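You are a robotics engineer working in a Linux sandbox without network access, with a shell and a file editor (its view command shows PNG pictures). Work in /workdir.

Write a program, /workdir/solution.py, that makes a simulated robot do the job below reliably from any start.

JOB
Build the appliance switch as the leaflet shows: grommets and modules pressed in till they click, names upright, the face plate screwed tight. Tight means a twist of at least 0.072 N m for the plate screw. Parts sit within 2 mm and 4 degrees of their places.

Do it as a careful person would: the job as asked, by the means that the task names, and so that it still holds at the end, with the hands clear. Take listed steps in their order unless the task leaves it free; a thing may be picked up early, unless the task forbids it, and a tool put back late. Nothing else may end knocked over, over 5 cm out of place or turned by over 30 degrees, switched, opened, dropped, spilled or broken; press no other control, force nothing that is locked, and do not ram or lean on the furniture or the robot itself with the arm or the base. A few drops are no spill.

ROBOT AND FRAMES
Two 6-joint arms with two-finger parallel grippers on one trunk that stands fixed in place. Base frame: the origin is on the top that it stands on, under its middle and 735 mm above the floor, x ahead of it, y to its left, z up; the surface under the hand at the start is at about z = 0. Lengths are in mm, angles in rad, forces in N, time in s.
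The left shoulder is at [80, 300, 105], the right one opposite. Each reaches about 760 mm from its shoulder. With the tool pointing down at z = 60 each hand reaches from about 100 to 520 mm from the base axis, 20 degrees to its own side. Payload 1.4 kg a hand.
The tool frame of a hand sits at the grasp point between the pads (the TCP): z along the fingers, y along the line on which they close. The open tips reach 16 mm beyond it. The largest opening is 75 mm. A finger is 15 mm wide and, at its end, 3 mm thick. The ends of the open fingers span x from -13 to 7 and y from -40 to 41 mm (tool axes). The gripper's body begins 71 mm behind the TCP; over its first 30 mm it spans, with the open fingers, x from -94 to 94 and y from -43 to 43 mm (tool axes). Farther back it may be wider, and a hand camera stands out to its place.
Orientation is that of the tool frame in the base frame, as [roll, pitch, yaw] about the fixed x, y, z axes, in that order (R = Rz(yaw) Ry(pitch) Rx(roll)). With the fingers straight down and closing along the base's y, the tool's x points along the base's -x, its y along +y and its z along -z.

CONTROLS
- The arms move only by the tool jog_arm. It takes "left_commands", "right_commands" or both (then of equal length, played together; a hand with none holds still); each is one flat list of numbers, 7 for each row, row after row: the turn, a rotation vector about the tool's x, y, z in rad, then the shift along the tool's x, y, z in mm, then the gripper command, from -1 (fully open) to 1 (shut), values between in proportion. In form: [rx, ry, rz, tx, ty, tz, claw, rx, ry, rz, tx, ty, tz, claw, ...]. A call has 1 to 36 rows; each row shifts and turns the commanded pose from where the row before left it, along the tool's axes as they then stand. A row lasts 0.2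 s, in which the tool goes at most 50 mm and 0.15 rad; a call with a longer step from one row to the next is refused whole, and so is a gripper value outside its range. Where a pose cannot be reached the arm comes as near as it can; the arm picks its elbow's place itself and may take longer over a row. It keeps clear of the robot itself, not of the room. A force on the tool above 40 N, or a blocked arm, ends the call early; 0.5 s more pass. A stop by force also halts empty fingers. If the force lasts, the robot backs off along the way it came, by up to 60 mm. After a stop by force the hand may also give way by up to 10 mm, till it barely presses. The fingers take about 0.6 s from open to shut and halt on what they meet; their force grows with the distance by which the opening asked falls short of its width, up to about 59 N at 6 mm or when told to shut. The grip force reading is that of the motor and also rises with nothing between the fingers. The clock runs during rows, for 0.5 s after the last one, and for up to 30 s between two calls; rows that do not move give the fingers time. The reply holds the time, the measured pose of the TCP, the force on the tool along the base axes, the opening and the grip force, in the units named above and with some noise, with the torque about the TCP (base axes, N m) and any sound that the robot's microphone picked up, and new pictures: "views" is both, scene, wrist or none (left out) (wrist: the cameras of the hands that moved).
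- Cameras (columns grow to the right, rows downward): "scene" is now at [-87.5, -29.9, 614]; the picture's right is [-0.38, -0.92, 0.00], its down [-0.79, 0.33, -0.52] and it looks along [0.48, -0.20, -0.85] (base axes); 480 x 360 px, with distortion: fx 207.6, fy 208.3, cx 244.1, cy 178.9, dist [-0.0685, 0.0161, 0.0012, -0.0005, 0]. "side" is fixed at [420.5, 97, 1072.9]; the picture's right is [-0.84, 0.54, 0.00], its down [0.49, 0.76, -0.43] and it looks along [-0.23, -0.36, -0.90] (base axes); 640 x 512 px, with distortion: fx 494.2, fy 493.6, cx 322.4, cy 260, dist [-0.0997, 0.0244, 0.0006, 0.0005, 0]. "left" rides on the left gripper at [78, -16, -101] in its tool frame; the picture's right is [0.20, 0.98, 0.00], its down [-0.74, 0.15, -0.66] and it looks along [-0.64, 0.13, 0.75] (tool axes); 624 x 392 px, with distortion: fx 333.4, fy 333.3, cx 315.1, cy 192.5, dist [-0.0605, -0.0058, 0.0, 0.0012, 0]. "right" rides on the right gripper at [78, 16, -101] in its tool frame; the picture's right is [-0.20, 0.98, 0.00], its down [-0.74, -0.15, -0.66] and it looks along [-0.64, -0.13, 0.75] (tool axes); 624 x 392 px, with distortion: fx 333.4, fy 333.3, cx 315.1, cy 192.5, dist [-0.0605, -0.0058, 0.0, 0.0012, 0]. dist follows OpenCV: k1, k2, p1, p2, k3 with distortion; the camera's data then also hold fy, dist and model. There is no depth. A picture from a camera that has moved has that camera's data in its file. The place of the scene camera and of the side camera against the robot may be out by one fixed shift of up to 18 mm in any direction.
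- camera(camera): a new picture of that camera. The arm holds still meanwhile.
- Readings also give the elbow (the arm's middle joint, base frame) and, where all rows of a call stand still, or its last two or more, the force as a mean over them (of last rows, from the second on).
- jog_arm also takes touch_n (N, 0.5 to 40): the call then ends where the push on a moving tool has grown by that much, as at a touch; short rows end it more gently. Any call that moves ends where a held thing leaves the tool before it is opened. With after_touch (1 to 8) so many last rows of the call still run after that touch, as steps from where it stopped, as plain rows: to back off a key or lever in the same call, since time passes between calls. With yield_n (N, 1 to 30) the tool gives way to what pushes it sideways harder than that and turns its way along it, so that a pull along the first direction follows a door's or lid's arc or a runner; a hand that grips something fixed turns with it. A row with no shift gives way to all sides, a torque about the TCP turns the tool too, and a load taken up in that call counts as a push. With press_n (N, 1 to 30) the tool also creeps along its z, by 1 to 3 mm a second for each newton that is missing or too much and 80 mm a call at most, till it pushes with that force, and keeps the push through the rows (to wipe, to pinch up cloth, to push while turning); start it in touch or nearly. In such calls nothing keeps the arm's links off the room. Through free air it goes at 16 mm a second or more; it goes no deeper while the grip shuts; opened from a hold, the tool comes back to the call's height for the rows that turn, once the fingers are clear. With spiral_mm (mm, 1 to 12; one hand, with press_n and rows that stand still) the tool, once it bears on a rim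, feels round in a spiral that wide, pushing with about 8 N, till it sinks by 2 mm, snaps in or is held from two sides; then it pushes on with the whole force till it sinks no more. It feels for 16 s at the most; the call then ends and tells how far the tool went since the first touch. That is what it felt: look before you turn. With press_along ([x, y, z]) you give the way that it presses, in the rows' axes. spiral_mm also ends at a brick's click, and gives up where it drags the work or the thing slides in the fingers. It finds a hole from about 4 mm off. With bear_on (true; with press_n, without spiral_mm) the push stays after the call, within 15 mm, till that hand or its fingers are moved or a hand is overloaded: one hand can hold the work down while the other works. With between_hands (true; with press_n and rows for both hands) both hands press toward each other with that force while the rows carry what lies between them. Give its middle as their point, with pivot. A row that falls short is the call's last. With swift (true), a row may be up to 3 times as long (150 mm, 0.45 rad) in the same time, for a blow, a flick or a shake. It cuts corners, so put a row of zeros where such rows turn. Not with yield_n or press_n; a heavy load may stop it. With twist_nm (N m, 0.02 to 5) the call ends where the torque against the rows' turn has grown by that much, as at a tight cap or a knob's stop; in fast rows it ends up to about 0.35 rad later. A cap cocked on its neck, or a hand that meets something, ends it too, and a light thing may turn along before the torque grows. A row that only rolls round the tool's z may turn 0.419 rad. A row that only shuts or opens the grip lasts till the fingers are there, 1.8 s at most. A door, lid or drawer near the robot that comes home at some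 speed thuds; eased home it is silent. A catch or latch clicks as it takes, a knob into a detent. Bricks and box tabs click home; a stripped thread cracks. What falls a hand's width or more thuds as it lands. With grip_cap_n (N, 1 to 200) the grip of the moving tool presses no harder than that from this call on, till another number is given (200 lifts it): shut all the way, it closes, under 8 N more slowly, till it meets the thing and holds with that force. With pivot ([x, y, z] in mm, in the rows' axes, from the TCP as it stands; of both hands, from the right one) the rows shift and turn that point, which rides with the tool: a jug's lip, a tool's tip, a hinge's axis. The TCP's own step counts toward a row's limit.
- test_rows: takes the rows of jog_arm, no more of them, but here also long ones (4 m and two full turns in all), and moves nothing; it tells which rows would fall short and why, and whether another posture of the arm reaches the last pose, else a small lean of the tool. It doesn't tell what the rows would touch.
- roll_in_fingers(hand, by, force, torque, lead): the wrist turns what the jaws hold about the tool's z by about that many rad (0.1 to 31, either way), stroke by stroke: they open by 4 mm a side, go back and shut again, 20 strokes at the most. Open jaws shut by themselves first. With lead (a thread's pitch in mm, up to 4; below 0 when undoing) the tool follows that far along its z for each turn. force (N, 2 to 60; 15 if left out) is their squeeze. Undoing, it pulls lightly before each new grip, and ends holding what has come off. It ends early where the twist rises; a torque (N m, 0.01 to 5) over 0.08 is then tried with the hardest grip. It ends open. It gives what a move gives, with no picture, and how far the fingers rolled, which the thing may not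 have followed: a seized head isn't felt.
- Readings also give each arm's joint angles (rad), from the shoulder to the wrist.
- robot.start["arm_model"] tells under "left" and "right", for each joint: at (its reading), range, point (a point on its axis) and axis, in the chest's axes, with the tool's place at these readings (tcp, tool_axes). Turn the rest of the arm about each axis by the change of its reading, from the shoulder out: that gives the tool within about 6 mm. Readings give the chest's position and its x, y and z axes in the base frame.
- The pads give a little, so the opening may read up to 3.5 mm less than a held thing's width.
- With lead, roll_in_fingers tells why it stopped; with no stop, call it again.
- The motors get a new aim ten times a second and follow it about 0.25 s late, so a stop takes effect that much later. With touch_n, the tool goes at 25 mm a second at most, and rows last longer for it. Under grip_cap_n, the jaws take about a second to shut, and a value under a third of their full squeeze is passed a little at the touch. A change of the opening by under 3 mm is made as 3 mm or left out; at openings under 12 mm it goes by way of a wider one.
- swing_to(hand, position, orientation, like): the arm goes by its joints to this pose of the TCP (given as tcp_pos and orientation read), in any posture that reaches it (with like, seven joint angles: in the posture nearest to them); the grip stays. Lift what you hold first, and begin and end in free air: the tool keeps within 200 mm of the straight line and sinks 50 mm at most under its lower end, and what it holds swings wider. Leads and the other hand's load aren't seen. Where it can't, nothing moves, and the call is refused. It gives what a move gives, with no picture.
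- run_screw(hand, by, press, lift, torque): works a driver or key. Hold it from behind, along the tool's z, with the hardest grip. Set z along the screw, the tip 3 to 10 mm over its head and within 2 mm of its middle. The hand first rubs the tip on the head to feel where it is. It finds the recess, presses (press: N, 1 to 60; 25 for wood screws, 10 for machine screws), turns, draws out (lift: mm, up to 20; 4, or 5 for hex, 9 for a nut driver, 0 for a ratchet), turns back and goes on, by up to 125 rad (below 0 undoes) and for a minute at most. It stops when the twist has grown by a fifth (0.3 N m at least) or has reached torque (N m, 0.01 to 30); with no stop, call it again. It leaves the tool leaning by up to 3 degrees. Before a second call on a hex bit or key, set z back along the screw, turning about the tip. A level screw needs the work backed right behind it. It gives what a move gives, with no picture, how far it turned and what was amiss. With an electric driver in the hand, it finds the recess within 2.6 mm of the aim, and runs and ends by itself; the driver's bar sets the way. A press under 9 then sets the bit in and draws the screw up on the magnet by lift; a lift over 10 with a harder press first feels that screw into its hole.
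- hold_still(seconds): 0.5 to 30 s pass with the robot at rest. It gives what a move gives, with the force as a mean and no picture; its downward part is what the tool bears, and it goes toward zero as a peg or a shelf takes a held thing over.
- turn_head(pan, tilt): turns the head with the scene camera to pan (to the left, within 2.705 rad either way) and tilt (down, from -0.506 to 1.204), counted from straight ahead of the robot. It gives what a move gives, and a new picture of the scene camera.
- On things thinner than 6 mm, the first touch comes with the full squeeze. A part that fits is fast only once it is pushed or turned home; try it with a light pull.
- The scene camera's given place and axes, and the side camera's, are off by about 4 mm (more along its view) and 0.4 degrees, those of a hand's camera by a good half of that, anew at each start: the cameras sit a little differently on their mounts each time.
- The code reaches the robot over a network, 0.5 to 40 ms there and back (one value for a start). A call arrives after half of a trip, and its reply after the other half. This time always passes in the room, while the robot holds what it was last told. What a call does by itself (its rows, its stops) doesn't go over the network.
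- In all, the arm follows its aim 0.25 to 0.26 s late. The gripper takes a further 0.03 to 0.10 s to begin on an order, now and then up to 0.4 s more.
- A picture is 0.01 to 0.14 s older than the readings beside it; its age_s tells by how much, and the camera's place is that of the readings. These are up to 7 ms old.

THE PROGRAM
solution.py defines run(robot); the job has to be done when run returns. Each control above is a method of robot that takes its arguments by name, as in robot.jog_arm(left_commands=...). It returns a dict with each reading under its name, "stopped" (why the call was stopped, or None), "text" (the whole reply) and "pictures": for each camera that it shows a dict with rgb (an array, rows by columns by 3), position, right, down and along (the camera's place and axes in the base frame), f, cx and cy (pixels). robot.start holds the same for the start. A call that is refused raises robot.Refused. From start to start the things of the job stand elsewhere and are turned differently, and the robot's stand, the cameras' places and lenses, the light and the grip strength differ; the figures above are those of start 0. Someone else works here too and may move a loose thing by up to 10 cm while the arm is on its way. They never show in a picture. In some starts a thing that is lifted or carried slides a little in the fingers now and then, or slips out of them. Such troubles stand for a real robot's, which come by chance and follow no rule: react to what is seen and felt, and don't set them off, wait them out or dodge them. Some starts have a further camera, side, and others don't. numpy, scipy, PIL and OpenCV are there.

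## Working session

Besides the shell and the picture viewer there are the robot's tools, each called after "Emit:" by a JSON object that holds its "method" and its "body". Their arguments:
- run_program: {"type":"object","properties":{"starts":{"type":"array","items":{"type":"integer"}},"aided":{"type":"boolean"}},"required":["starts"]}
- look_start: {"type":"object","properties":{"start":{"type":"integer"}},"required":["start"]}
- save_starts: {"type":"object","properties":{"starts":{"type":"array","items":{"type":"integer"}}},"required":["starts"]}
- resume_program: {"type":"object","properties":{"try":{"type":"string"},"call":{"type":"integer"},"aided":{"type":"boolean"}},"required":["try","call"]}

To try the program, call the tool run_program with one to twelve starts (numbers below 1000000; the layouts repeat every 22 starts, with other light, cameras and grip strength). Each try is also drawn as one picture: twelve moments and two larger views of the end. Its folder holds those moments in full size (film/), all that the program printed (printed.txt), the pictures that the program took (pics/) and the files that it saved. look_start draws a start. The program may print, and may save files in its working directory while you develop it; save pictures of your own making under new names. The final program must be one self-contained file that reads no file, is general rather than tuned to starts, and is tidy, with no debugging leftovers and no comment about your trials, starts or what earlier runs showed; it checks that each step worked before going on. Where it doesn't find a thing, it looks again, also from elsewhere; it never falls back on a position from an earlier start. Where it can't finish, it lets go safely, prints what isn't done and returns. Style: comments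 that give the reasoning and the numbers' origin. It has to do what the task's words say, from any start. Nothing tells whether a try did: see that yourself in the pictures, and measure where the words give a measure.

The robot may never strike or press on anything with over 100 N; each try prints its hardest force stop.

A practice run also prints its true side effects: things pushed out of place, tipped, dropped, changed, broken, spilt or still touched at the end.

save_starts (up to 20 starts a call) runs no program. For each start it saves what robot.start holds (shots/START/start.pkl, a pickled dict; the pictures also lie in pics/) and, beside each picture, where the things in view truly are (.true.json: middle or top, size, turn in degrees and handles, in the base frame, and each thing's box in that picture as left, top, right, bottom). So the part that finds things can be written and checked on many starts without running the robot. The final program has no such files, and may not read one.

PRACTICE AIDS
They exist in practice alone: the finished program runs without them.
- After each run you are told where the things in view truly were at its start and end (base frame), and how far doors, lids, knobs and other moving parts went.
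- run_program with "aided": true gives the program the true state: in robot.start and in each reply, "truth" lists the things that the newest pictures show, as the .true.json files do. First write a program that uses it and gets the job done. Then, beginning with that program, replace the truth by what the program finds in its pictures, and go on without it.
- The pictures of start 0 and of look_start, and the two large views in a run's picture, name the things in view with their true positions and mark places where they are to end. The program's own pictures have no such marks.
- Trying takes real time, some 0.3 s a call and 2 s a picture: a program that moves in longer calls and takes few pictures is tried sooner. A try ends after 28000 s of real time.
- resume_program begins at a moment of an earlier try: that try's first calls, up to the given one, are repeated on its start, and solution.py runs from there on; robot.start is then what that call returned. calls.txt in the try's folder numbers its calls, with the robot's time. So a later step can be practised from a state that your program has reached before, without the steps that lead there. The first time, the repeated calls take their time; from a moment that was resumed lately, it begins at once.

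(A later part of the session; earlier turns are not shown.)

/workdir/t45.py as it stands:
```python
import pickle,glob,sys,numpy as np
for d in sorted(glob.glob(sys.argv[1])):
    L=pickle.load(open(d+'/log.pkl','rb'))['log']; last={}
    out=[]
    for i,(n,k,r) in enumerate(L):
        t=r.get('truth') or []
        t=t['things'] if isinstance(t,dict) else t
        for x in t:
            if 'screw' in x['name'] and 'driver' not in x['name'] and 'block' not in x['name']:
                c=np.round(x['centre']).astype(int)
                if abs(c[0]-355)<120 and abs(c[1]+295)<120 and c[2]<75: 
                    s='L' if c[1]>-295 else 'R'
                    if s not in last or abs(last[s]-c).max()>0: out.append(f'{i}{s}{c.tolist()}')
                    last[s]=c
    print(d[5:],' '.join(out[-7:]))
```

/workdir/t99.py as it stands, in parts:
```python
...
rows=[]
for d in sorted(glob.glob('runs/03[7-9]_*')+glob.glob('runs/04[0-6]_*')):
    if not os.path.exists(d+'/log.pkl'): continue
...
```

```bash
cd /workdir; python3 t97.py 'runs/053*'; python3 t45.py 'runs/053*'; sed -i "s#glob.glob('runs/03\[7-9\]_\*')+glob.glob('runs/04\[0-6\]_\*')#glob.glob(sys.argv[1])#" t99.py; python3 t99.py 'runs/053*'; python3 t100.py 'runs/053*'
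```

```text
053_start108 strokes 33 truth
053_start110 strokes 33 truth
053_start117 strokes 32 truth
053_start118 strokes 33 truth
   888 jog_ rows 2  o15.4 d[ 0. -3.  0.  0.] z88.6 stopped in row 2 (right hand): the force on the tool passed its limit at 44 N (t
053_start127 strokes 36 truth
   901 jog_ rows 33 stroke o7.8 d[-3.  1.  0. -2.] z86.2 
053_start128 strokes 33 truth
053_start132 strokes 32 truth
053_start134 strokes 33 truth
   776 jog_ rows 33 stroke o7.3 d[-1.  3.  0. -1.] z86.5 stopped in row 26 (right hand): the force on the tool passed its limit at 50 N (
   799 jog_ rows 2  o15.7 d[ 1. -3.  0.  1.] z92.0 
053_start135 strokes 32 truth
053_start136 strokes 32 truth
   1153 jog_ rows 33 stroke o7.6 d[ 1. -3.  4.  0.] z92.7 
   1154 jog_ rows 1  o16.5 d[ 0.  2. -4.  0.] z87.4 
053_start138 strokes 32 truth
   817 jog_ rows 2  o15.5 d[-14.  -2.   0.  -1.] z103.2 
053_start96 strokes 32 truth
053_start108 810R[354, -351, 64] 818L[353, -232, 62] 818R[354, -353, 64] 850R[354, -353, 63] 859R[353, -353, 63] 875R[353, -353, 62] 910R[353, -352, 62]
053_start110 898L[354, -234, 63] 919R[354, -354, 65] 930L[354, -234, 62] 973L[353, -234, 62] 984R[354, -354, 64] 1015R[354, -354, 63] 1045R[354, -354, 62]
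053_start117 933R[354, -354, 65] 970R[354, -354, 64] 1007R[354, -354, 63] 1035R[354, -354, 62] 1052L[353, -234, 62] 1053L[354, -234, 62] 1058L[353, -234, 62]
053_start118 940L[354, -236, 62] 948R[354, -356, 65] 987R[354, -356, 64] 988R[354, -356, 65] 997R[354, -356, 64] 1020R[354, -356, 63] 1049R[354, -356, 62]
053_start127 966R[351, -355, 65] 976R[351, -355, 64] 1001R[351, -355, 63] 1023R[351, -355, 62] 1032L[354, -236, 62] 1032R[352, -357, 62] 1047R[351, -357, 62]
053_start128 873L[354, -234, 63] 898L[354, -234, 62] 943R[354, -355, 64] 978R[354, -355, 63] 1008R[354, -355, 62] 1044R[353, -355, 62] 1045R[354, -355, 62]
053_start132 908L[354, -234, 62] 948L[353, -234, 62] 948R[354, -354, 64] 977R[354, -354, 63] 991L[353, -233, 62] 1003R[354, -354, 62] 1017R[353, -354, 62]
053_start134 789L[355, -231, 62] 798L[355, -233, 62] 798R[354, -354, 65] 821L[354, -233, 62] 843R[354, -354, 64] 867R[354, -354, 63] 894R[354, -354, 62]
053_start135 808R[355, -355, 65] 809L[354, -234, 63] 834R[354, -355, 65] 835L[354, -234, 62] 878R[354, -355, 64] 903R[354, -355, 63] 931R[354, -355, 62]
053_start136 1153R[355, -355, 65] 1162L[356, -234, 62] 1178L[355, -234, 62] 1197R[354, -355, 65] 1204R[354, -355, 64] 1238R[354, -355, 63] 1268R[354, -355, 62]
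053_start138 816L[343, -235, 62] 816R[340, -355, 65] 817L[341, -235, 62] 817R[339, -355, 65] 950R[339, -355, 64] 978R[339, -355, 63] 1009R[339, -355, 62]
053_start96 946R[354, -355, 65] 955L[354, -234, 63] 977L[354, -234, 62] 1022R[354, -355, 64] 1048R[354, -354, 64] 1049R[354, -354, 63] 1072R[354, -354, 62]
-1.0 053_start127 right screw 701 depth -11.2 lean 12 [ 0.4  0.  11.2] [0.5 0.3] 
-0.6 053_start96 right screw 785 depth -11.2 lean 30 [ 0.3  0.  10.1] [0.3 0.2] 
-0.4 053_start136 right screw 953 depth -11.2 lean 13 [0.3 0.2 9.5] [0.3 0.1] 
-0.0 053_start118 left screw 610 depth -10.9 lean 29 [ 0.3  0.  10.9] [0.2 0. ] 
0.3 053_start108 right screw 563 depth -11.2 lean 14 [ 0.2  0.  10.8] [0.3 0.1] 
0.5 053_start135 right screw 636 depth -11.0 lean 23 [ 0.8  0.  12. ] [0.4 0. ] 
0.5 053_start118 right screw 716 depth -11.0 lean 35 [ 0.4  0.  11.4] [0.  0.1] 
0.6 053_start138 right screw 617 depth -11.4 lean 10 [0.2 0.  9.9] [0.2 0.1] 
0.7 053_start128 right screw 709 depth -11.4 lean 12 [ 0.1  0.  11.1] [0.3 0. ] 
0.7 053_start128 left screw 663 depth -11.3 lean 11 [ 0.1  0.  11.1] [0.4 0.2] 
0.7 053_start135 left screw 558 depth -11.2 lean 12 [ 0.2  0.  10.6] [0.2 0.1] 
0.8 053_start110 right screw 731 depth -11.5 lean 15 [ 0.4  0.  11.5] [0.2 0.1] 
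1.0 053_start134 right screw 602 depth -11.6 lean 16 [ 0.2  0.3 11.7] [0.2 0.1] 
1.3 053_start96 left screw 629 depth -11.5 lean 17 [ 0.6  0.1 11.7] [0.3 0.1] 
1.5 053_start117 right screw 720 depth -11.5 lean 8 [ 0.4 -0.1 11.5] [0.1 0.1] 
1.5 053_start138 left screw 574 depth -11.6 lean 15 [0.1 0.1 9.5] [0.2 0.5] 
1.6 053_start134 left screw 534 depth -11.4 lean 16 [ 0.3  0.  10.7] [0.1 0.2] 
2.2 053_start117 left screw 669 depth -11.5 lean 8 [0.1 0.  9.1] [0.3 0.1] 
2.3 053_start127 left screw 642 depth -11.3 lean 18 [0.3 0.1 9.5] [0.2 0.2] 
2.5 053_start132 left screw 617 depth -11.4 lean 13 [ 0.3  0.  12.6] [0.1 0.2] 
3.2 053_start108 left screw 518 depth -9.5 lean 15 [0.2 0.  9.7] [0.4 0.2] 
3.3 053_start132 right screw 709 depth -10.4 lean 14 [ 0.2  0.  12. ] [0.  0.6] 
4.0 053_start110 left screw 664 depth -11.3 lean 7 [ 0.2  0.1 10.4] [0.1 0.2] 
4.1 053_start136 left screw 610 depth -9.8 lean 8 [0.3 0.  9.5] [0.  0.1] 
053_start108
   sl [0.3] 3.8/4.0>4.4>4.5 4.5/4.4>4.4>2.7 2.8/2.9>2.5>1.8 3.5/3.3>3.8>3.9 3.5/3.0>3.5>3.5 3.1/2.8>3.2>3.2
   sr [1.1] 2.8/4.0>3.6>3.4 4.4/4.3>4.4>4.6 3.1/4.2>4.6>4.6 1.3/2.8>2.6>2.6 3.1/3.1>3.6>3.8 3.1/3.0>3.3>3.1
   tl [0.4] 2.3/1.9>2.8>2.1 2.6/2.2>2.4>2.5 2.4/1.8>2.1>2.2 0.7/1.3>1.7>2.2 1.4/1.3>1.5>1.4 1.3/1.0>1.2>1.1 1.2/0.8>0.8>0.8 -1.0/-0.2>0.5>0.9 0.4/-0.2>0.5>0.9* 0.3/0.1>0.4>0.4*
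   tr [0.6] 2.2/2.2>2.8>2.9 2.5/2.5>2.6>1.5 -0.8/-0.2>0.0>-0.2 0.5/1.5>1.4>1.4 1.6/1.1>2.0>1.0 -0.1/1.2>1.5>1.8 0.7/0.7>1.1>1.1 0.8/0.7>0.9>0.9 0.6/0.6>0.7>0.7 -0.8/-0.3>-0.5>-0.5* 0.8/0.5>0.9>0.8*
053_start110
   sl [0.5] 3.6/4.2>3.8>3.5 4.2/4.5>4.5>4.4 4.0/4.2>4.5>4.4 3.7/3.9>4.1>4.1 2.3/3.7>3.6>3.7 3.2/2.9>3.2>3.4
   sr [1.0] 4.2/3.9>3.9>3.8 3.2/3.8>3.4>3.6 2.4/3.6>3.2>3.1 3.7/3.7>3.8>3.7 3.6/3.3>3.6>3.7 1.3/2.6>2.4>2.3
   tl [0.2] 2.8/2.8>3.0>2.7 1.6/2.0>1.7>1.8 1.5/1.2>1.2>0.4 1.9/1.9>1.9>2.1 1.3/1.3>1.7>1.9* -0.6/0.0>-0.4>-0.3 -0.6/-0.2>-0.3>-0.1 -0.2/0.9>0.8>0.8 0.3/-0.5>-0.3>-0.3 -0.5/0.4>0.6>0.6* 0.2/0.1>0.6>0.6*
   tr [1.2] 2.4/2.4>2.9>3.1 2.7/1.6>1.4>1.1 -0.1/2.1>2.3>2.3 0.4/2.0>1.9>2.4 1.5/1.3>1.6>1.3 0.3/0.7>0.4>0.4 -0.8/0.9>1.1>1.2 -0.1/0.2>0.6>0.8 0.6/0.5>0.4>0.5* 0.4/0.1>0.4>0.4*
053_start117
   sl [0.1] 4.0/3.8>3.9>3.9 3.1/3.5>3.4>3.1 2.9/3.2>2.9>2.7 3.6/3.5>3.7>3.5 3.5/3.0>2.8>2.9 0.3/3.5>3.5>3.9
   sr [1.1] 4.3/4.2>4.2>4.0 2.5/4.9>5.1>5.2 2.9/3.3>3.2>2.8 3.0/2.8>2.8>2.7 3.4/3.3>3.3>3.2 2.8/3.0>2.8>2.8
   tl [-0.0] 1.5/2.4>1.8>1.7 2.7/2.9>2.9>2.4 0.8/1.9>1.3>1.5 0.7/1.6>1.3>1.2 1.8/1.8>2.2>2.4 -0.3/1.7>1.6>1.7 0.8/0.8>1.6>1.6 -0.3/0.2>-0.1>-0.2 0.1/0.4>0.7>0.9* -0.2/0.1>0.9>1.1*
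   tr [1.3] 1.9/2.1>2.0>1.8 2.3/2.2>2.3>2.2 1.3/1.6>1.4>1.2 1.8/1.6>1.9>1.7 -0.3/0.1>0.2>-0.1 0.2/2.7>2.2>1.7 0.5/-0.3>-0.2>-0.2 0.0/-0.5>-0.0>-0.0 0.7/-0.1>0.4>0.9* 0.4/0.1>0.6>0.8*
053_start118
   sl [0.5] 4.0/3.9>4.0>4.0 3.8/3.0>3.1>3.1 2.9/3.6>3.3>3.6 3.8/3.5>3.8>3.8 3.3/3.2>3.7>3.7 2.7/2.6>3.3>3.4
   sr [1.1] 4.0/4.0>4.1>4.1 3.5/4.0>4.0>3.8 2.9/3.5>3.5>3.4 -0.1/0.1>0.8>0.8 2.3/2.8>2.4>2.4 2.3/2.7>2.6>2.7
   tl [0.5] 1.9/2.3>2.2>2.2 2.2/2.1>2.5>2.6 1.4/2.4>2.4>2.4 2.1/1.8>2.0>1.9 -0.5/1.5>1.6>1.7 1.4/1.6>1.7>1.3 0.6/0.5>1.1>0.6 -0.6/0.3>-0.5>-0.3 0.6/0.4>0.6>0.8 0.4/0.3>0.7>0.8* -0.3/0.3>0.4>0.5*
   tr [1.6] 2.5/2.5>3.2>2.5 1.0/2.3>2.2>2.1 2.4/2.5>2.8>2.8 2.1/2.1>2.4>2.3 1.8/1.7>1.9>2.0 0.7/0.8>1.6>-0.2 -0.7/0.5>0.2>1.0 -0.7/0.4>0.1>-0.1 0.8/0.1>0.7>0.8* -0.3/0.2>0.5>0.5*
053_start127
   sl [0.4] 4.4/3.7>4.0>3.7 3.7/3.9>4.1>4.2 2.8/4.4>4.4>4.7 3.6/3.5>4.4>4.4 2.6/2.6>2.7>2.7 2.5/2.6>3.5>3.5
   sr [0.8] 2.8/5.1>5.2>5.2 3.3/3.8>3.8>2.6 1.9/3.7>3.4>3.2 3.1/2.4>2.6>2.6 2.5/3.1>3.2>3.1 1.9/3.3>3.1>3.0
   tl [0.5] 2.5/2.5>3.1>3.3 2.4/2.1>2.7>2.9 1.9/1.2>1.5>1.5 1.8/1.6>2.2>2.3 1.3/1.3>1.6>1.5 1.1/1.0>1.4>1.8 0.1/1.2>1.3>0.7 -0.7/-0.2>-0.2>-0.1 0.5/-0.0>0.5>-0.1 0.7/0.6>1.1>1.1* 0.8/0.3>0.7>0.8 0.6/0.3>0.7>0.7 0.2/-0.1>0.5>0.6* -0.3/0.3>0.6>0.8*
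   tr [1.3] 3.0/3.0>3.3>3.6 2.6/2.1>2.8>2.9 1.9/1.6>1.7>1.8 1.4/1.4>1.4>1.4 1.8/1.6>1.8>1.8 1.4/1.4>1.6>1.7 -0.1/0.4>0.4>0.2 0.2/0.2>0.2>0.1 -0.6/-0.0>1.0>1.0* -0.7/0.7>0.4>0.6*
053_start128
   sl [0.5] 3.9/3.6>3.1>3.0 4.0/3.5>3.0>2.9 2.6/2.7>2.1>2.2 3.7/3.5>3.0>3.0 3.5/2.9>2.3>2.4 2.7/2.6>1.8>1.9
   sr [0.7] 3.5/4.4>4.0>4.0 1.5/1.4>0.8>1.3 4.2/4.3>3.5>3.6 3.6/3.6>2.9>2.5 2.0/3.5>3.0>3.3 3.2/3.3>2.8>2.7
   tl [0.6] 1.4/2.1>1.5>1.5 1.9/1.5>0.8>0.8 1.7/1.5>1.2>1.3 2.1/1.7>1.5>2.0 1.1/1.3>1.2>1.5 1.5/1.4>0.8>0.8 0.2/0.1>-0.3>-0.2 0.4/-0.2>-0.9>-0.8 0.7/0.5>0.2>0.3 0.4/0.1>0.3>0.3* 0.3/0.2>0.4>0.5*
   tr [0.1] 1.4/2.8>2.0>1.9 2.7/2.1>1.8>1.7 2.3/2.2>1.6>1.8 0.9/1.7>1.1>1.1 1.4/1.5>0.8>0.8 -0.3/0.6>0.4>0.1 0.3/0.3>0.1>0.2 0.9/0.9>0.0>0.1 0.1/0.2>-0.3>-0.3* -1.1/0.4>0.3>0.2*
053_start132
   sl [0.4] 4.0/3.7>3.9>3.7 3.6/2.9>2.7>2.1 2.8/3.2>2.8>2.8 3.3/3.3>3.3>1.7 3.5/3.1>3.0>3.1 2.5/2.3>2.2>2.2
   sr [0.9] 0.9/3.9>3.6>3.5 3.1/3.9>3.5>3.4 3.6/3.6>3.7>3.7 1.5/3.2>2.9>3.4 2.6/2.9>2.6>2.6 2.9/2.5>2.6>3.1
   tl [1.0] 1.7/2.3>1.7>2.4 1.3/1.9>1.7>1.6 2.0/2.2>2.5>2.8 1.7/1.3>1.5>1.6 0.7/1.1>0.8>0.6 0.3/0.6>0.2>0.3 -0.0/0.5>0.1>0.1 0.0/-0.1>-0.2>-0.1 0.8/0.6>0.7>0.8* 0.7/-0.3>0.1>0.0*
   tr [1.5] 2.5/2.2>2.2>2.2 2.0/2.0>1.8>1.8 2.2/2.0>2.7>2.7 0.7/1.1>0.8>0.7 0.3/1.4>1.4>1.3 1.2/1.5>1.5>1.6 0.8/0.9>1.4>1.8 -0.2/0.2>-0.0>0.1 -0.4/-0.1>-0.0>-0.0* 0.7/0.3>0.6>0.6*
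053_start134
   sl [0.9] 4.8/4.5>4.8>4.7 4.3/3.5>3.7>3.6 2.6/3.2>3.4>3.4 3.6/3.6>3.9>4.3 3.0/2.8>3.7>4.4 2.2/2.9>2.4>2.4
   sr [1.1] 3.5/4.1>3.5>3.6 4.3/4.3>4.4>4.4 3.9/4.0>3.8>3.9 3.3/3.1>3.7>3.7 2.9/2.9>3.4>3.4 2.5/2.7>3.1>3.2
   tl [0.7] 2.7/2.6>2.9>3.1 2.3/2.4>2.5>2.7 1.7/1.4>1.2>1.2 2.1/1.8>2.0>1.6 0.7/1.4>0.6>0.8 0.9/1.1>1.4>1.5 -0.7/0.2>1.0>0.7* 0.1/-0.3>-0.4>-0.2 -0.9/-0.8>-0.3>-0.2 0.7/0.6>1.0>1.0* -0.2/0.2>-0.0>0.0*
   tr [1.5] 3.0/2.7>2.7>2.6 1.6/2.1>2.2>2.4 2.4/2.1>2.3>2.3 1.1/1.7>1.7>1.8 1.3/1.1>1.3>1.9 -0.8/1.6>1.2>1.2 1.0/0.6>0.7>1.0 0.7/0.7>0.9>0.8 -0.6/-0.2>0.1>0.3* 0.7/0.5>0.9>0.8*
053_start135
   sl [0.1] 4.6/4.7>5.3>6.1 4.5/3.6>3.5>3.5 4.2/3.1>2.9>2.9 0.2/1.6>1.1>1.0 2.9/2.7>2.7>1.9 1.9/2.7>2.0>2.3
   sr [1.2] 4.7/3.2>3.5>3.5 3.4/3.6>3.2>3.0 3.7/3.6>4.4>4.5 1.3/3.4>3.1>3.1 2.4/2.5>3.2>3.2 0.3/2.2>2.0>3.0
   tl [0.2] 2.2/1.9>1.9>2.0 2.0/1.9>2.4>2.2 2.4/2.1>2.5>2.7 -0.2/1.3>0.4>0.5 -0.2/0.8>0.3>0.3 0.7/-0.3>0.2>0.5 1.2/1.0>1.4>1.3 -0.5/0.1>0.2>1.1 0.0/-0.2>-0.2>-0.2* 0.7/0.2>0.8>1.1*
   tr [1.9] 2.8/2.6>3.0>3.2 2.6/2.4>2.9>2.6 0.9/1.6>2.6>2.7 2.0/1.9>2.2>2.1 1.6/1.5>1.9>1.0 0.8/0.9>1.4>1.6 0.1/0.5>0.1>0.0 -0.9/-0.1>0.1>0.1 0.6/0.7>0.8>0.8* 0.6/0.6>1.0>1.1*
053_start136
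   sl [0.7] 4.7/4.3>4.2>3.9 3.8/3.4>3.6>2.4 2.5/3.2>2.8>3.0 1.4/3.7>3.1>2.9 2.5/3.2>2.5>2.4 2.9/2.5>2.3>2.2
   sr [0.4] 4.5/4.4>4.8>5.2 4.4/4.4>4.6>4.6 3.0/3.6>3.0>2.6 1.3/3.4>2.8>2.8 3.1/3.1>3.4>3.6 2.5/2.5>2.4>2.4
   tl [0.5] 1.0/4.3>3.7>4.0 1.4/2.3>1.8>1.8 0.3/2.3>1.7>2.7 1.3/0.9>0.8>0.7 0.2/0.7>0.3>1.5 0.6/0.2>0.6>0.6 -0.1/0.6>7.0>1.7 1.0/0.4>0.6>0.4 0.3/-0.1>0.2>0.2* -0.3/0.7>0.8>0.8*
   tr [1.3] 1.8/2.8>2.3>2.4 2.3/2.3>2.7>3.3 2.4/2.1>2.2>3.1 0.8/1.6>1.0>0.9 0.2/1.1>0.4>0.4 1.0/1.1>1.6>1.6 -0.4/0.6>1.0>1.3 -0.1/0.4>-0.2>-0.2 0.0/0.2>0.4>0.5* 0.2/-0.3>0.4>1.2*
053_start138
   sl [0.6] 4.1/3.6>3.5>3.3 3.9/3.8>3.6>3.7* 0.8/-0.1>-0.1>-0.3 2.1/3.7>3.9>4.1 3.1/2.8>2.9>2.7 2.1/2.8>2.4>2.0
   sr [0.8] 4.5/3.7>3.9>1.8 3.7/3.7>3.8>3.5 3.5/3.5>3.9>4.1 3.9/3.9>3.6>1.9 2.5/2.7>2.4>2.2 3.1/2.0>1.9>1.5
   tl [0.5] 1.7/2.2>2.1>1.7 2.5/2.4>2.6>2.8 2.2/2.3>2.4>2.3 0.8/1.3>0.8>0.7 -0.5/1.4>1.0>1.1 0.1/0.5>0.5>0.2 1.1/1.1>1.2>1.1 0.4/-0.5>-0.5>-0.6 0.6/0.1>0.2>0.5* 0.8/0.8>0.7>0.7*
   tr [0.7] 2.5/2.5>2.8>2.7 1.7/2.1>2.3>2.5 0.3/2.2>2.2>2.5 1.8/1.5>1.8>1.7 1.6/1.6>1.6>1.2 1.2/1.4>1.4>1.1 -0.7/-0.3>-0.4>-0.4 -0.9/0.4>0.6>0.6 0.7/0.7>0.6>0.6* -0.9/0.6>0.7>0.7*
053_start96
   sl [0.4] 3.8/4.4>3.9>3.3 1.9/4.2>3.7>3.6 3.6/3.6>3.9>3.9 2.6/3.3>3.2>3.2 1.7/2.4>2.2>1.7 2.7/2.7>3.7>3.8
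   sr [0.8] 2.9/4.4>4.1>4.1 4.4/4.4>5.2>3.4 3.6/3.9>4.5>4.5 3.8/3.8>4.4>3.2 3.0/3.0>4.0>4.1 0.6/2.2>2.0>1.9
   tl [0.4] 1.2/1.8>1.8>1.6 1.4/2.0>1.6>1.5 2.3/1.3>1.4>1.3 1.0/1.5>1.1>0.9 1.8/1.5>2.0>1.1 1.2/1.1>1.6>1.7 1.2/1.1>1.2>0.1 0.8/0.3>1.0>0.9 0.4/-0.7>-0.2>-0.2* -0.6/-0.3>-0.3>-0.3*
   tr [1.6] 1.4/2.3>1.9>1.5 2.3/2.1>2.5>2.4 1.8/2.0>2.1>2.0 1.7/1.7>1.8>0.5 0.1/1.0>0.7>0.7 1.1/1.2>1.7>1.8 0.8/0.7>1.4>1.6 0.7/0.7>1.1>1.2 0.4/-0.6>-0.1>-0.2* -0.1/-0.1>0.4>0.6*
```

```bash
cd /workdir; cat t69.py; python3 t69.py runs/053_start138 808 822; python3 t69.py runs/053_start118 880 892; python3 t69.py runs/053_start134 770 801; python3 t69.py runs/053_start136 1147 1156
```

```text
import pickle,sys,numpy as np
np.set_printoptions(suppress=True,precision=1,linewidth=220)
P=pickle.load(open(sys.argv[1]+'/log.pkl','rb')); L=P['log']; M={m[0]:m for m in P['moves']}
for i in range(int(sys.argv[2])-1,int(sys.argv[3])):
    n,k,r=L[i]
    if 'right_tcp_pos' not in r: print(i+1,n); continue
    t=r.get('truth') or []; t=t['things'] if isinstance(t,dict) else t
    ex={a:b for a,b in r.items() if not any(a.startswith(x) for x in('left','right_','chest','head','time','truth','stopped'))}
    m=M.get(i+1)
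    print(i+1,r['time'],n[:5],list(k.values())[:1] if n=='jog_arm' else '',m[6] if m else '',r['right_tcp_pos'],'F',r['right_ft_force'],'o',r['right_opening'],'q5 %.2f'%r['right_joint angles'][6],'lag',((m[3]-m[4])*1e3).round().astype(int) if m else '',[(x['centre'],x['tilt']) for x in t if x['name']=='plate screw'][:2],str(r['stopped'] or '')[:90],str(ex)[:200] if ex else '')
808 1528.5 jog_a [] 1 [354.3, -234.3, 84.4] F [-2.6, -0.3, 1.4] o 7.8 q5 -0.94 lag [-4  7  2 -2 -4  5] [([354.0, -234.0, 63.0], 0), ([354.0, -355.0, 65.0], 0)]  {"right joints allow a turn about the tool's z of": [3.142, -1.047]}
809 1542.1 jog_a [0.08] 33 [355.3, -234.9, 83.2] F [2.3, 1.9, -0.3] o 7.8 q5 1.38 lag [ -5 -10   4  -1  -2  16] [([354.0, -234.0, 62.0], 0), ([354.0, -355.0, 65.0], 0)]  {"right joints allow a turn about the tool's z of": [0.524, -3.665]}
810 1543.1 jog_a [] 1 [355.2, -234.9, 83.2] F [3.6, 1.2, 1.3] o 15.5 q5 1.38 lag [-6 -8  2  1 -4 14] [([354.0, -234.0, 62.0], 0), ([354.0, -355.0, 65.0], 0)]  {"right joints allow a turn about the tool's z of": [0.524, -3.665]}
811 1543.8 swing   [354.9, -234.6, 83.1] F [-0.2, 0.5, -0.7] o 15.5 q5 1.38 lag  [([354.0, -234.0, 62.0], 0), ([354.0, -355.0, 65.0], 0)]  
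812 1551.6 jog_a []  [354.8, -233.6, 92.4] F [2.7, -0.1, 1.3] o 15.5 q5 -1.11 lag  [([354.0, -234.0, 62.0], 0), ([354.0, -355.0, 65.0], 0)]  {"right joints allow a turn about the tool's z of": [3.316, -0.873]}
813 1553.6 jog_a [] 43 [354.6, -233.6, 88.3] F [0.4, 0.8, 2.8] o 15.5 q5 -0.94 lag [-5  8  6 -4 -3  4] [([354.0, -234.0, 62.0], 0), ([354.0, -355.0, 65.0], 0)]  {"right joints allow a turn about the tool's z of": [3.142, -1.047]}
814 1554.5 jog_a [] 2 [354.1, -233.7, 87.2] F [0.7, 0.6, 1.6] o 15.5 q5 -0.94 lag [-5 13  2 -1 -3  2] [([354.0, -234.0, 62.0], 0), ([354.0, -355.0, 65.0], 0)]  {"right joints allow a turn about the tool's z of": [3.142, -1.047]}
815 1555.5 jog_a [] 2 [353.5, -233.9, 86.7] F [4.0, 3.3, 2.7] o 15.5 q5 -0.94 lag [-5 18 -2  0 -4  3] [([354.0, -234.0, 62.0], 0), ([354.0, -355.0, 65.0], 0)]  {"right joints allow a turn about the tool's z of": [3.142, -1.047]}
816 1556.4 jog_a [] 2 [353.0, -234.2, 84.2] F [-1.6, 0.9, 0.9] o 15.5 q5 -0.94 lag [-5  8  0 -3 -4  2] [([354.0, -234.0, 62.0], 0), ([354.0, -355.0, 65.0], 0)]  {"right joints allow a turn about the tool's z of": [3.142, -1.047]}
817 1557.4 jog_a [] 2 [351.3, -236.2, 103.2] F [2.5, 3.4, 9.5] o 15.5 q5 -0.93 lag [ -9  25  30 -48 -19  -5] [([343.0, -235.0, 62.0], 0), ([340.0, -355.0, 65.0], 0)]  {"right joints allow a turn about the tool's z of": [3.142, -1.047]}
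818 1559.5 jog_a [] 8 [354.3, -234.9, 87.2] F [-6.2, -0.3, 6.0] o 15.9 q5 -0.94 lag [ -5  35  20 -22 -10  -2] [([341.0, -235.0, 62.0], 0), ([339.0, -355.0, 65.0], 0)]  {"right joints allow a turn about the tool's z of": [3.142, -1.047]}
819 1560.5 jog_a [] 2 [354.4, -234.9, 87.4] F [-2.4, 1.4, 6.3] o 15.9 q5 -0.94 lag [ -5  30  20 -21 -11   0] [([341.0, -235.0, 62.0], 0), ([339.0, -355.0, 65.0], 0)]  {"right joints allow a turn about the tool's z of": [3.142, -1.047]}
820 1561.2 swing   [353.7, -235.3, 88.5] F [-2.7, -0.8, -1.7] o 15.5 q5 -0.94 lag  [([341.0, -235.0, 62.0], 0), ([339.0, -355.0, 65.0], 0)]  
821 1564.2 jog_a [] 12 [354.5, -233.8, 88.6] F [0.6, 0.1, 2.1] o 15.5 q5 -0.95 lag [-5 10  4 -4 -5 10] [([341.0, -235.0, 62.0], 0), ([339.0, -355.0, 65.0], 0)]  {"right joints allow a turn about the tool's z of": [3.142, -1.047]}
822 1565.1 jog_a [] 2 [354.6, -233.9, 88.1] F [-1.3, -0.2, 0.4] o 15.5 q5 -0.94 lag [-5 12  4 -3 -6  4] [([341.0, -235.0, 62.0], 0), ([339.0, -355.0, 65.0], 0)]  {"right joints allow a turn about the tool's z of": [3.142, -1.047]}
880 1604.6 jog_a [0.08] 33 [355.7, -232.7, 89.0] F [4.5, 0.3, 1.1] o 7.3 q5 1.37 lag [ -3  -8  12 -11  -2  12] [([354.0, -234.0, 64.0], 0), ([355.0, -355.0, 65.0], 0)]  {"right joints allow a turn about the tool's z of": [0.524, -3.665]}
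881 1605.6 jog_a [] 1 [355.7, -233.0, 89.0] F [2.8, 0.9, 0.3] o 15.4 q5 1.37 lag [ -1  -8  12 -11   0  12] [([354.0, -234.0, 64.0], 0), ([355.0, -355.0, 65.0], 0)]  {"right joints allow a turn about the tool's z of": [0.524, -3.665]}
882 1606.3 swing   [355.2, -232.7, 88.7] F [-3.6, 0.0, -1.7] o 15.4 q5 1.37 lag  [([354.0, -234.0, 64.0], 0), ([355.0, -355.0, 65.0], 0)]  
883 1614.1 jog_a []  [355.0, -227.4, 92.8] F [3.4, 1.7, 1.6] o 15.4 q5 -1.13 lag  [([354.0, -234.0, 64.0], 0), ([355.0, -355.0, 65.0], 0)]  {"right joints allow a turn about the tool's z of": [3.316, -0.873]}
884 1616.0 jog_a [] 43 [354.0, -228.8, 88.9] F [0.0, -0.6, 1.2] o 15.4 q5 -0.95 lag [ -4   6   9 -10  -4   6] [([354.0, -234.0, 64.0], 0), ([355.0, -355.0, 65.0], 0)]  {"right joints allow a turn about the tool's z of": [3.142, -1.047]}
885 1617.0 jog_a [] 2 [354.1, -228.7, 87.2] F [0.5, 0.4, 1.3] o 15.4 q5 -0.95 lag [-4 14  2 -1 -4  6] [([354.0, -234.0, 64.0], 0), ([355.0, -355.0, 65.0], 0)]  {"right joints allow a turn about the tool's z of": [3.142, -1.047]}
886 1617.9 jog_a [] 2 [354.1, -228.8, 87.2] F [-0.4, 0.2, 1.3] o 15.4 q5 -0.95 lag [-4 13  3 -2 -4  6] [([354.0, -234.0, 64.0], 0), ([355.0, -355.0, 65.0], 0)]  {"right joints allow a turn about the tool's z of": [3.142, -1.047]}
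887 1619.0 jog_a [] 2 [353.4, -229.0, 83.8] F [2.3, 1.5, 3.0] o 15.4 q5 -0.95 lag [-4  6  1 -2 -4  6] [([354.0, -234.0, 64.0], 0), ([355.0, -355.0, 65.0], 0)]  {"right joints allow a turn about the tool's z of": [3.142, -1.047]}
888 1620.1 jog_a [] 2 [353.3, -232.5, 88.6] F [-0.9, -0.7, 1.0] o 15.4 q5 -0.95 lag [0 0 0 0 0 0] [([354.0, -236.0, 64.0], 0), ([354.0, -357.0, 65.0], 0)] stopped in row 2 (right hand): the force on the tool passed its limit at 44 N (the reading {"right joints allow a turn about the tool's z of": [3.142, -1.047], 'stops so far': '1, the hardest at 44 N'}
889 1621.2 jog_a [] 3 [352.9, -232.7, 97.4] F [-1.4, 0.1, -2.4] o 15.4 q5 -0.95 lag [  0 -15 -18  17   0  -1] [([354.0, -236.0, 64.0], 0), ([354.0, -357.0, 65.0], 0)]  {"right joints allow a turn about the tool's z of": [3.142, -1.047], 'stops so far': '1, the hardest at 44 N'}
890 1622.2 jog_a [] 2 [352.6, -232.7, 101.6] F [-0.7, -0.2, -2.8] o 15.4 q5 -0.95 lag [  0 -15 -25  26   0   0] [([354.0, -236.0, 64.0], 0), ([354.0, -357.0, 65.0], 0)]  {"right joints allow a turn about the tool's z of": [3.142, -1.047], 'stops so far': '1, the hardest at 44 N'}
891 1622.9 swing   [352.6, -233.1, 101.6] F [-1.4, -0.3, -0.7] o 15.4 q5 -0.95 lag  [([354.0, -236.0, 64.0], 0), ([354.0, -357.0, 65.0], 0)]  {'stops so far': '1, the hardest at 44 N'}
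892 1627.2 jog_a [] 19 [354.7, -230.5, 112.9] F [-2.7, -0.9, -0.7] o 15.4 q5 0.19 lag [-6  9 -8  4 -6  7] [([354.0, -236.0, 64.0], 0), ([354.0, -357.0, 65.0], 0)]  {"right joints allow a turn about the tool's z of": [1.92, -2.269], 'stops so far': '1, the hardest at 44 N'}
770 1433.7 jog_a [] 2 [357.7, -227.8, 88.3] F [0.0, -0.1, 1.8] o 16.2 q5 -0.97 lag [-2 14  4 -3 -2  4] [([355.0, -234.0, 63.0], 0), ([355.0, -355.0, 65.0], 0)]  {"right joints allow a turn about the tool's z of": [3.142, -1.047]}
771 1434.6 jog_a [] 2 [357.6, -227.8, 88.2] F [0.2, 0.3, 2.8] o 16.2 q5 -0.97 lag [-2 17  4 -3 -2  4] [([355.0, -234.0, 63.0], 0), ([355.0, -355.0, 65.0], 0)]  {"right joints allow a turn about the tool's z of": [3.142, -1.047]}
772 1435.5 jog_a [] 2 [357.2, -228.7, 85.4] F [-2.4, -1.3, 0.4] o 16.2 q5 -0.97 lag [ 0 12  1 -1  0  6] [([355.0, -234.0, 63.0], 0), ([355.0, -355.0, 65.0], 0)]  {"right joints allow a turn about the tool's z of": [3.142, -1.047]}
773 1436.4 jog_a [] 2 [357.2, -228.6, 86.1] F [-0.1, 0.5, -0.9] o 16.2 q5 -0.96 lag [ -1 -13   4  -4  -2   2] [([355.0, -234.0, 63.0], 0), ([355.0, -355.0, 65.0], 0)]  {"right joints allow a turn about the tool's z of": [3.142, -1.047]}
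774 1437.3 jog_a [] 2 [357.3, -228.7, 86.1] F [0.6, -0.1, -0.3] o 16.2 q5 -0.96 lag [  0 -12   4  -4  -2   2] [([355.0, -234.0, 63.0], 0), ([355.0, -355.0, 65.0], 0)]  {"right joints allow a turn about the tool's z of": [3.142, -1.047]}
775 1438.3 jog_a [] 1 [357.0, -228.5, 86.2] F [0.9, 1.3, 0.1] o 7.7 q5 -0.97 lag [ -1 -12   3  -5  -1   4] [([355.0, -234.0, 63.0], 0), ([355.0, -355.0, 65.0], 0)]  {"right joints allow a turn about the tool's z of": [3.142, -1.047]}
776 1447.9 jog_a [0.08] 33 [354.2, -229.6, 86.5] F [0.4, 1.1, 0.9] o 7.3 q5 0.98 lag [0 0 0 0 0 0] [([354.0, -231.0, 63.0], 0), ([354.0, -352.0, 65.0], 0)] stopped in row 26 (right hand): the force on the tool passed its limit at 50 N (the readin {"right joints allow a turn about the tool's z of": [1.047, -3.142], 'stops so far': '1, the hardest at 50 N'}
777 1448.8 jog_a [] 1 [354.1, -230.4, 86.1] F [-2.0, 0.4, -1.0] o 16.3 q5 0.98 lag [-1 -1  1 -1 -7  0] [([355.0, -231.0, 63.0], 0), ([354.0, -352.0, 65.0], 0)]  {"right joints allow a turn about the tool's z of": [1.047, -3.142], 'stops so far': '1, the hardest at 50 N'}
778 1450.0 jog_a [] 3 [354.5, -230.1, 98.1] F [-5.4, 0.6, -3.3] o 16.3 q5 0.98 lag [ -1 -14  -7   9  -5   0] [([355.0, -231.0, 63.0], 0), ([354.0, -352.0, 65.0], 0)]  {"right joints allow a turn about the tool's z of": [1.047, -3.142], 'stops so far': '1, the hardest at 50 N'}
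779 1451.0 jog_a [] 2 [355.0, -230.5, 106.2] F [-0.4, -0.8, -3.2] o 16.3 q5 0.98 lag [  0 -14 -12  15  -5   0] [([355.0, -231.0, 63.0], 0), ([354.0, -352.0, 65.0], 0)]  {"right joints allow a turn about the tool's z of": [1.047, -3.142], 'stops so far': '1, the hardest at 50 N'}
780 1451.7 swing   [354.1, -229.4, 106.1] F [-3.9, -0.3, -3.0] o 16.3 q5 0.98 lag  [([355.0, -231.0, 63.0], 0), ([354.0, -352.0, 65.0], 0)]  {'stops so far': '1, the hardest at 50 N'}
781 1454.6 jog_a [] 12 [354.8, -231.9, 112.6] F [-4.3, -2.5, -3.1] o 16.3 q5 0.18 lag [  4   9 -11   5   8  -6] [([355.0, -231.0, 63.0], 0), ([354.0, -352.0, 65.0], 0)]  {"right joints allow a turn about the tool's z of": [1.92, -2.269], 'stops so far': '1, the hardest at 50 N'}
782 camera
783 1458.4 swing   [355.2, -232.0, 113.0] F [0.8, 0.4, -0.5] o 16.3 q5 0.18 lag  [([355.0, -231.0, 63.0], 0), ([354.0, -352.0, 65.0], 0)]  {'stops so far': '1, the hardest at 50 N'}
784 1464.5 jog_a [] 28 [358.7, -224.8, 91.3] F [0.0, 0.7, 1.5] o 16.3 q5 -0.96 lag [-4  8 12 -9  1  6] [([355.0, -231.0, 63.0], 0), ([354.0, -352.0, 65.0], 0)]  {"right joints allow a turn about the tool's z of": [3.142, -1.047], 'stops so far': '1, the hardest at 50 N'}
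785 1465.4 jog_a [] 2 [357.6, -225.2, 89.1] F [-1.0, 0.4, 1.6] o 16.3 q5 -0.96 lag [-4 16  4 -4  1  6] [([355.0, -231.0, 63.0], 0), ([354.0, -352.0, 65.0], 0)]  {"right joints allow a turn about the tool's z of": [3.142, -1.047], 'stops so far': '1, the hardest at 50 N'}
786 1466.3 jog_a [] 2 [357.5, -225.6, 87.6] F [-0.1, 0.1, 0.7] o 16.3 q5 -0.96 lag [-2 12  4 -4  2  6] [([355.0, -231.0, 63.0], 0), ([354.0, -352.0, 65.0], 0)]  {"right joints allow a turn about the tool's z of": [3.142, -1.047], 'stops so far': '1, the hardest at 50 N'}
787 1467.3 jog_a [] 2 [357.5, -225.6, 87.5] F [-1.1, 0.6, 0.4] o 16.3 q5 -0.96 lag [-2 14  4 -4  2  6] [([355.0, -231.0, 63.0], 0), ([354.0, -352.0, 65.0], 0)]  {"right joints allow a turn about the tool's z of": [3.142, -1.047], 'stops so far': '1, the hardest at 50 N'}
788 1468.2 jog_a [] 2 [357.6, -225.8, 86.1] F [-0.4, 0.0, 1.8] o 16.3 q5 -0.96 lag [-1 11  4 -4  2  6] [([355.0, -231.0, 63.0], 0), ([354.0, -352.0, 65.0], 0)]  {"right joints allow a turn about the tool's z of": [3.142, -1.047], 'stops so far': '1, the hardest at 50 N'}
789 1469.1 jog_a [] 1 [356.6, -225.6, 85.7] F [-2.2, 0.2, 1.6] o 7.7 q5 -0.96 lag [-2 10  3 -6  3  4] [([354.0, -231.0, 63.0], 0), ([354.0, -352.0, 65.0], 0)]  {"right joints allow a turn about the tool's z of": [3.142, -1.047], 'stops so far': '1, the hardest at 50 N'}
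790 1481.8 jog_a [0.08] 33 [355.0, -229.9, 85.9] F [3.7, 1.9, 0.9] o 7.7 q5 1.36 lag [ -5 -11  10 -11  -2  13] [([355.0, -231.0, 62.0], 0), ([354.0, -352.0, 65.0], 0)]  {"right joints allow a turn about the tool's z of": [0.524, -3.665], 'stops so far': '1, the hardest at 50 N'}
791 1482.8 jog_a [] 1 [354.8, -230.2, 86.1] F [3.7, 0.6, 1.7] o 15.7 q5 1.36 lag [ -4 -10   9 -11  -2  14] [([355.0, -231.0, 62.0], 0), ([354.0, -352.0, 65.0], 0)]  {"right joints allow a turn about the tool's z of": [0.524, -3.665], 'stops so far': '1, the hardest at 50 N'}
792 1483.5 swing   [354.5, -230.5, 86.0] F [0.3, 0.6, 0.1] o 15.7 q5 1.36 lag  [([355.0, -231.0, 62.0], 0), ([354.0, -352.0, 65.0], 0)]  {'stops so far': '1, the hardest at 50 N'}
793 1491.2 jog_a []  [357.3, -224.2, 92.3] F [4.5, 0.9, 0.9] o 15.7 q5 -1.13 lag  [([355.0, -231.0, 62.0], 0), ([354.0, -352.0, 65.0], 0)]  {"right joints allow a turn about the tool's z of": [3.316, -0.873], 'stops so far': '1, the hardest at 50 N'}
794 1493.2 jog_a [] 43 [358.5, -224.9, 89.6] F [-0.5, 1.3, 0.9] o 15.7 q5 -0.96 lag [-3  5 13 -8 -4  4] [([355.0, -231.0, 62.0], 0), ([354.0, -352.0, 65.0], 0)]  {"right joints allow a turn about the tool's z of": [3.142, -1.047], 'stops so far': '1, the hardest at 50 N'}
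795 1494.1 jog_a [] 2 [357.4, -225.3, 87.1] F [0.3, 0.7, 1.7] o 15.7 q5 -0.96 lag [-3 12  3 -2 -5  2] [([355.0, -231.0, 62.0], 0), ([354.0, -352.0, 65.0], 0)]  {"right joints allow a turn about the tool's z of": [3.142, -1.047], 'stops so far': '1, the hardest at 50 N'}
796 1495.0 jog_a [] 2 [357.4, -225.4, 87.0] F [0.2, 0.2, 2.7] o 15.7 q5 -0.96 lag [-3 12  3 -2 -5  2] [([355.0, -231.0, 62.0], 0), ([354.0, -352.0, 65.0], 0)]  {"right joints allow a turn about the tool's z of": [3.142, -1.047], 'stops so far': '1, the hardest at 50 N'}
797 1495.9 jog_a [] 2 [357.4, -225.4, 87.0] F [-0.2, -0.1, 1.7] o 15.7 q5 -0.96 lag [-3 13  3 -2 -5  2] [([355.0, -231.0, 62.0], 0), ([354.0, -352.0, 65.0], 0)]  {"right joints allow a turn about the tool's z of": [3.142, -1.047], 'stops so far': '1, the hardest at 50 N'}
798 1496.8 jog_a [] 2 [357.0, -225.5, 85.4] F [-2.1, 0.1, 0.9] o 15.6 q5 -0.96 lag [-3  9  3 -3 -4  2] [([355.0, -231.0, 62.0], 0), ([354.0, -352.0, 65.0], 0)]  {"right joints allow a turn about the tool's z of": [3.142, -1.047], 'stops so far': '1, the hardest at 50 N'}
799 1497.8 jog_a [] 2 [357.9, -229.4, 92.0] F [5.6, 1.9, 2.7] o 15.7 q5 -0.95 lag [ -4   2   7 -11 -31   1] [([355.0, -233.0, 62.0], 0), ([354.0, -354.0, 65.0], 0)]  {"right joints allow a turn about the tool's z of": [3.142, -1.047], 'stops so far': '1, the hardest at 50 N'}
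800 1498.9 jog_a [] 3 [356.9, -226.9, 85.1] F [-4.8, -1.3, 2.0] o 15.6 q5 -0.95 lag [-1 20  1 -3 -8  1] [([355.0, -233.0, 62.0], 0), ([354.0, -354.0, 65.0], 0)]  {"right joints allow a turn about the tool's z of": [3.142, -1.047], 'stops so far': '1, the hardest at 50 N'}
801 1499.8 jog_a [] 1 [356.6, -226.5, 85.1] F [-4.0, -2.4, 2.1] o 7.7 q5 -0.95 lag [-2 20  2 -4 -9 -1] [([355.0, -233.0, 62.0], 0), ([354.0, -354.0, 65.0], 0)]  {"right joints allow a turn about the tool's z of": [3.142, -1.047], 'stops so far': '1, the hardest at 50 N'}
1147 2204.9 jog_a [] 3 [352.2, -230.1, 88.6] F [-2.4, -1.5, 1.2] o 15.7 q5 -0.92 lag [-4 20 -2 -2 -5  1] [([354.0, -234.0, 63.0], 0), ([354.0, -354.0, 65.0], 0)]  {"right joints allow a turn about the tool's z of": [3.142, -1.047]}
1148 2205.8 jog_a [] 2 [351.8, -230.3, 87.5] F [-0.6, -1.0, 1.3] o 15.7 q5 -0.92 lag [-4 19 -3 -2 -5  1] [([354.0, -234.0, 63.0], 0), ([354.0, -354.0, 65.0], 0)]  {"right joints allow a turn about the tool's z of": [3.142, -1.047]}
1149 2206.7 jog_a [] 2 [351.9, -230.3, 87.5] F [-0.9, 0.4, 1.1] o 15.7 q5 -0.92 lag [-4 21 -2 -2 -5  1] [([354.0, -234.0, 63.0], 0), ([354.0, -354.0, 65.0], 0)]  {"right joints allow a turn about the tool's z of": [3.142, -1.047]}
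1150 2207.6 jog_a [] 2 [351.9, -230.4, 85.4] F [-2.5, -0.8, 1.4] o 15.7 q5 -0.92 lag [-4 16 -2 -2 -5  1] [([354.0, -234.0, 63.0], 0), ([354.0, -354.0, 65.0], 0)]  {"right joints allow a turn about the tool's z of": [3.142, -1.047]}
1151 2208.6 jog_a [] 2 [351.8, -230.7, 86.1] F [-0.1, 0.4, -1.4] o 15.7 q5 -0.92 lag [-3 -4 -1 -5 -5  1] [([354.0, -234.0, 63.0], 0), ([354.0, -354.0, 65.0], 0)]  {"right joints allow a turn about the tool's z of": [3.142, -1.047]}
1152 2209.5 jog_a [] 1 [352.4, -231.1, 86.2] F [0.7, 0.3, -0.3] o 7.8 q5 -0.92 lag [-2 -4 -1 -2 -6  2] [([353.0, -234.0, 63.0], 0), ([354.0, -354.0, 65.0], 0)]  {"right joints allow a turn about the tool's z of": [3.142, -1.047]}
1153 2222.7 jog_a [0.08] 33 [356.8, -236.5, 92.7] F [4.9, 1.5, -0.8] o 7.6 q5 1.39 lag [  2  -2  20 -19  -8  12] [([356.0, -237.0, 68.0], 2), ([355.0, -357.0, 66.0], 2)]  {"right joints allow a turn about the tool's z of": [0.524, -3.665]}
1154 2223.8 jog_a [] 1 [357.3, -234.9, 87.4] F [4.2, 0.2, 1.0] o 16.5 q5 1.40 lag [-2 -5  3  3 -5  3] [([356.0, -234.0, 63.0], 0), ([355.0, -355.0, 65.0], 0)]  {"right joints allow a turn about the tool's z of": [0.524, -3.665]}
1155 2224.5 swing   [356.9, -234.7, 87.2] F [-0.8, -0.2, -1.7] o 16.5 q5 1.40 lag  [([356.0, -234.0, 63.0], 0), ([355.0, -355.0, 65.0], 0)]  
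1156 2232.5 jog_a []  [352.6, -229.0, 94.9] F [7.8, 2.8, 1.7] o 16.5 q5 -1.10 lag  [([356.0, -234.0, 63.0], 0), ([355.0, -355.0, 65.0], 0)]  {"right joints allow a turn about the tool's z of": [3.316, -0.873]}
```

```bash
cd /workdir; cat dev.py | head -80; cat t13.py | head -20
```

```text
# ---- development wrapper
import pickle,time,traceback,builtins,sys,os
np.set_printoptions(suppress=True,precision=2,linewidth=200)
LOG=[];VIEWS=[];MOVES=[]
class Rec:
    def __init__(s,r): s._r=r; s.start=r.start; s.Refused=r.Refused; s.n=0; s.npic={}
    def __getattr__(s,name):
        f=getattr(s._r,name)
        def call(**kw):
            s.n+=1; rep=f(**kw)
            for k in rep.get('pictures',{}): s.npic[k]=s.npic.get(k,0)+1
            LOG.append((name,{k:v for k,v in kw.items() if 'commands' not in k},{k:v for k,v in rep.items() if k not in('pictures','text')})); return rep
        return call
_look=Eye.look
def look(s,*a,**k):
    v=_look(s,*a,**k); v.n=len(VIEWS)
    VIEWS.append(dict(side=s.arm.side,call=s.arm.robot.n,k=s.arm.robot.npic[s.arm.side],camera=v.camera,tool=s.arm.tool,q=s.arm.q,opening=s.arm.opening,box=s.box)); return v
Eye.look=look
_send=Arm.send
def send(s,aims,**k):
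    q0=s.q; a0=s.aim
    try: _send(s,aims,**k)
    finally: MOVES.append((s.robot.n,q0,a0,s.aim,s.q,s.sag.copy(),len(aims)))
Arm.send=send
def s6(d): return (np.asarray(d)*[1,1,1,1e3,1e3,1e3]).round(1)
T0=time.time()
def note(*a):
    t=next((r['time'] for n,k,r in LOG[::-1] if 'time' in r),0)
    NOTES.write(f'[{len(LOG)} v{len(VIEWS)-1} {t:.0f}s] '+' '.join(f'{x:.2f}' if isinstance(x,float) else str(x) for x in a)+'\n'); NOTES.flush()
_run=run
def run(robot):
    global NOTES
    NOTES=open('notes.txt','w')
    try: _run(Rec(robot))
    except Exception: print(traceback.format_exc()[-1500:]); note(traceback.format_exc())
    finally: pickle.dump(dict(log=LOG,views=VIEWS,moves=MOVES,real=(T0,time.time()),start={k:v for k,v in robot.start.items() if k!='pictures'}),open('log.pkl','wb'))
from lib import *
import sys
def truth_at(r,n):
    c=r.views[n]['call']; t=r.log[c-1][2].get('truth') or []
    return t['things'] if isinstance(t,dict) else t
NM={'oven':'oven','hob':'hob','hood':'hood','boiling':'tap','fridge':'fridge','freezer':'freezer','dishwasher':'dishes','wine':'wine'}
if __name__=='__main__':
  out=[]
  for d in sorted(glob.glob('runs/024_start*'))+sorted(glob.glob('runs/023_start*')):
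    r=Run(d)
    for n in range(8,min(len(r.views),125)):
        tt=[x for x in truth_at(r,n) if 'switch module' in x['name'] and x['foot_top_z'][0]<2]
        if not tt or (n>17 and n%2): continue
        v=r.view(n); sh=v.box@inverse(flat(355,-295))
        for x in tt:
            T=sh@flat(*x['centre'][:2],0,np.radians(x['yaw']+90))
            px=v.project(apply(T,(0,0,28)))
            if not v.is_free(px[None])[0]: continue
            if np.linalg.norm(v.camera[:3,3]-T[:3,3])>420: continue
            f=MODULES.fit(v,T)
```

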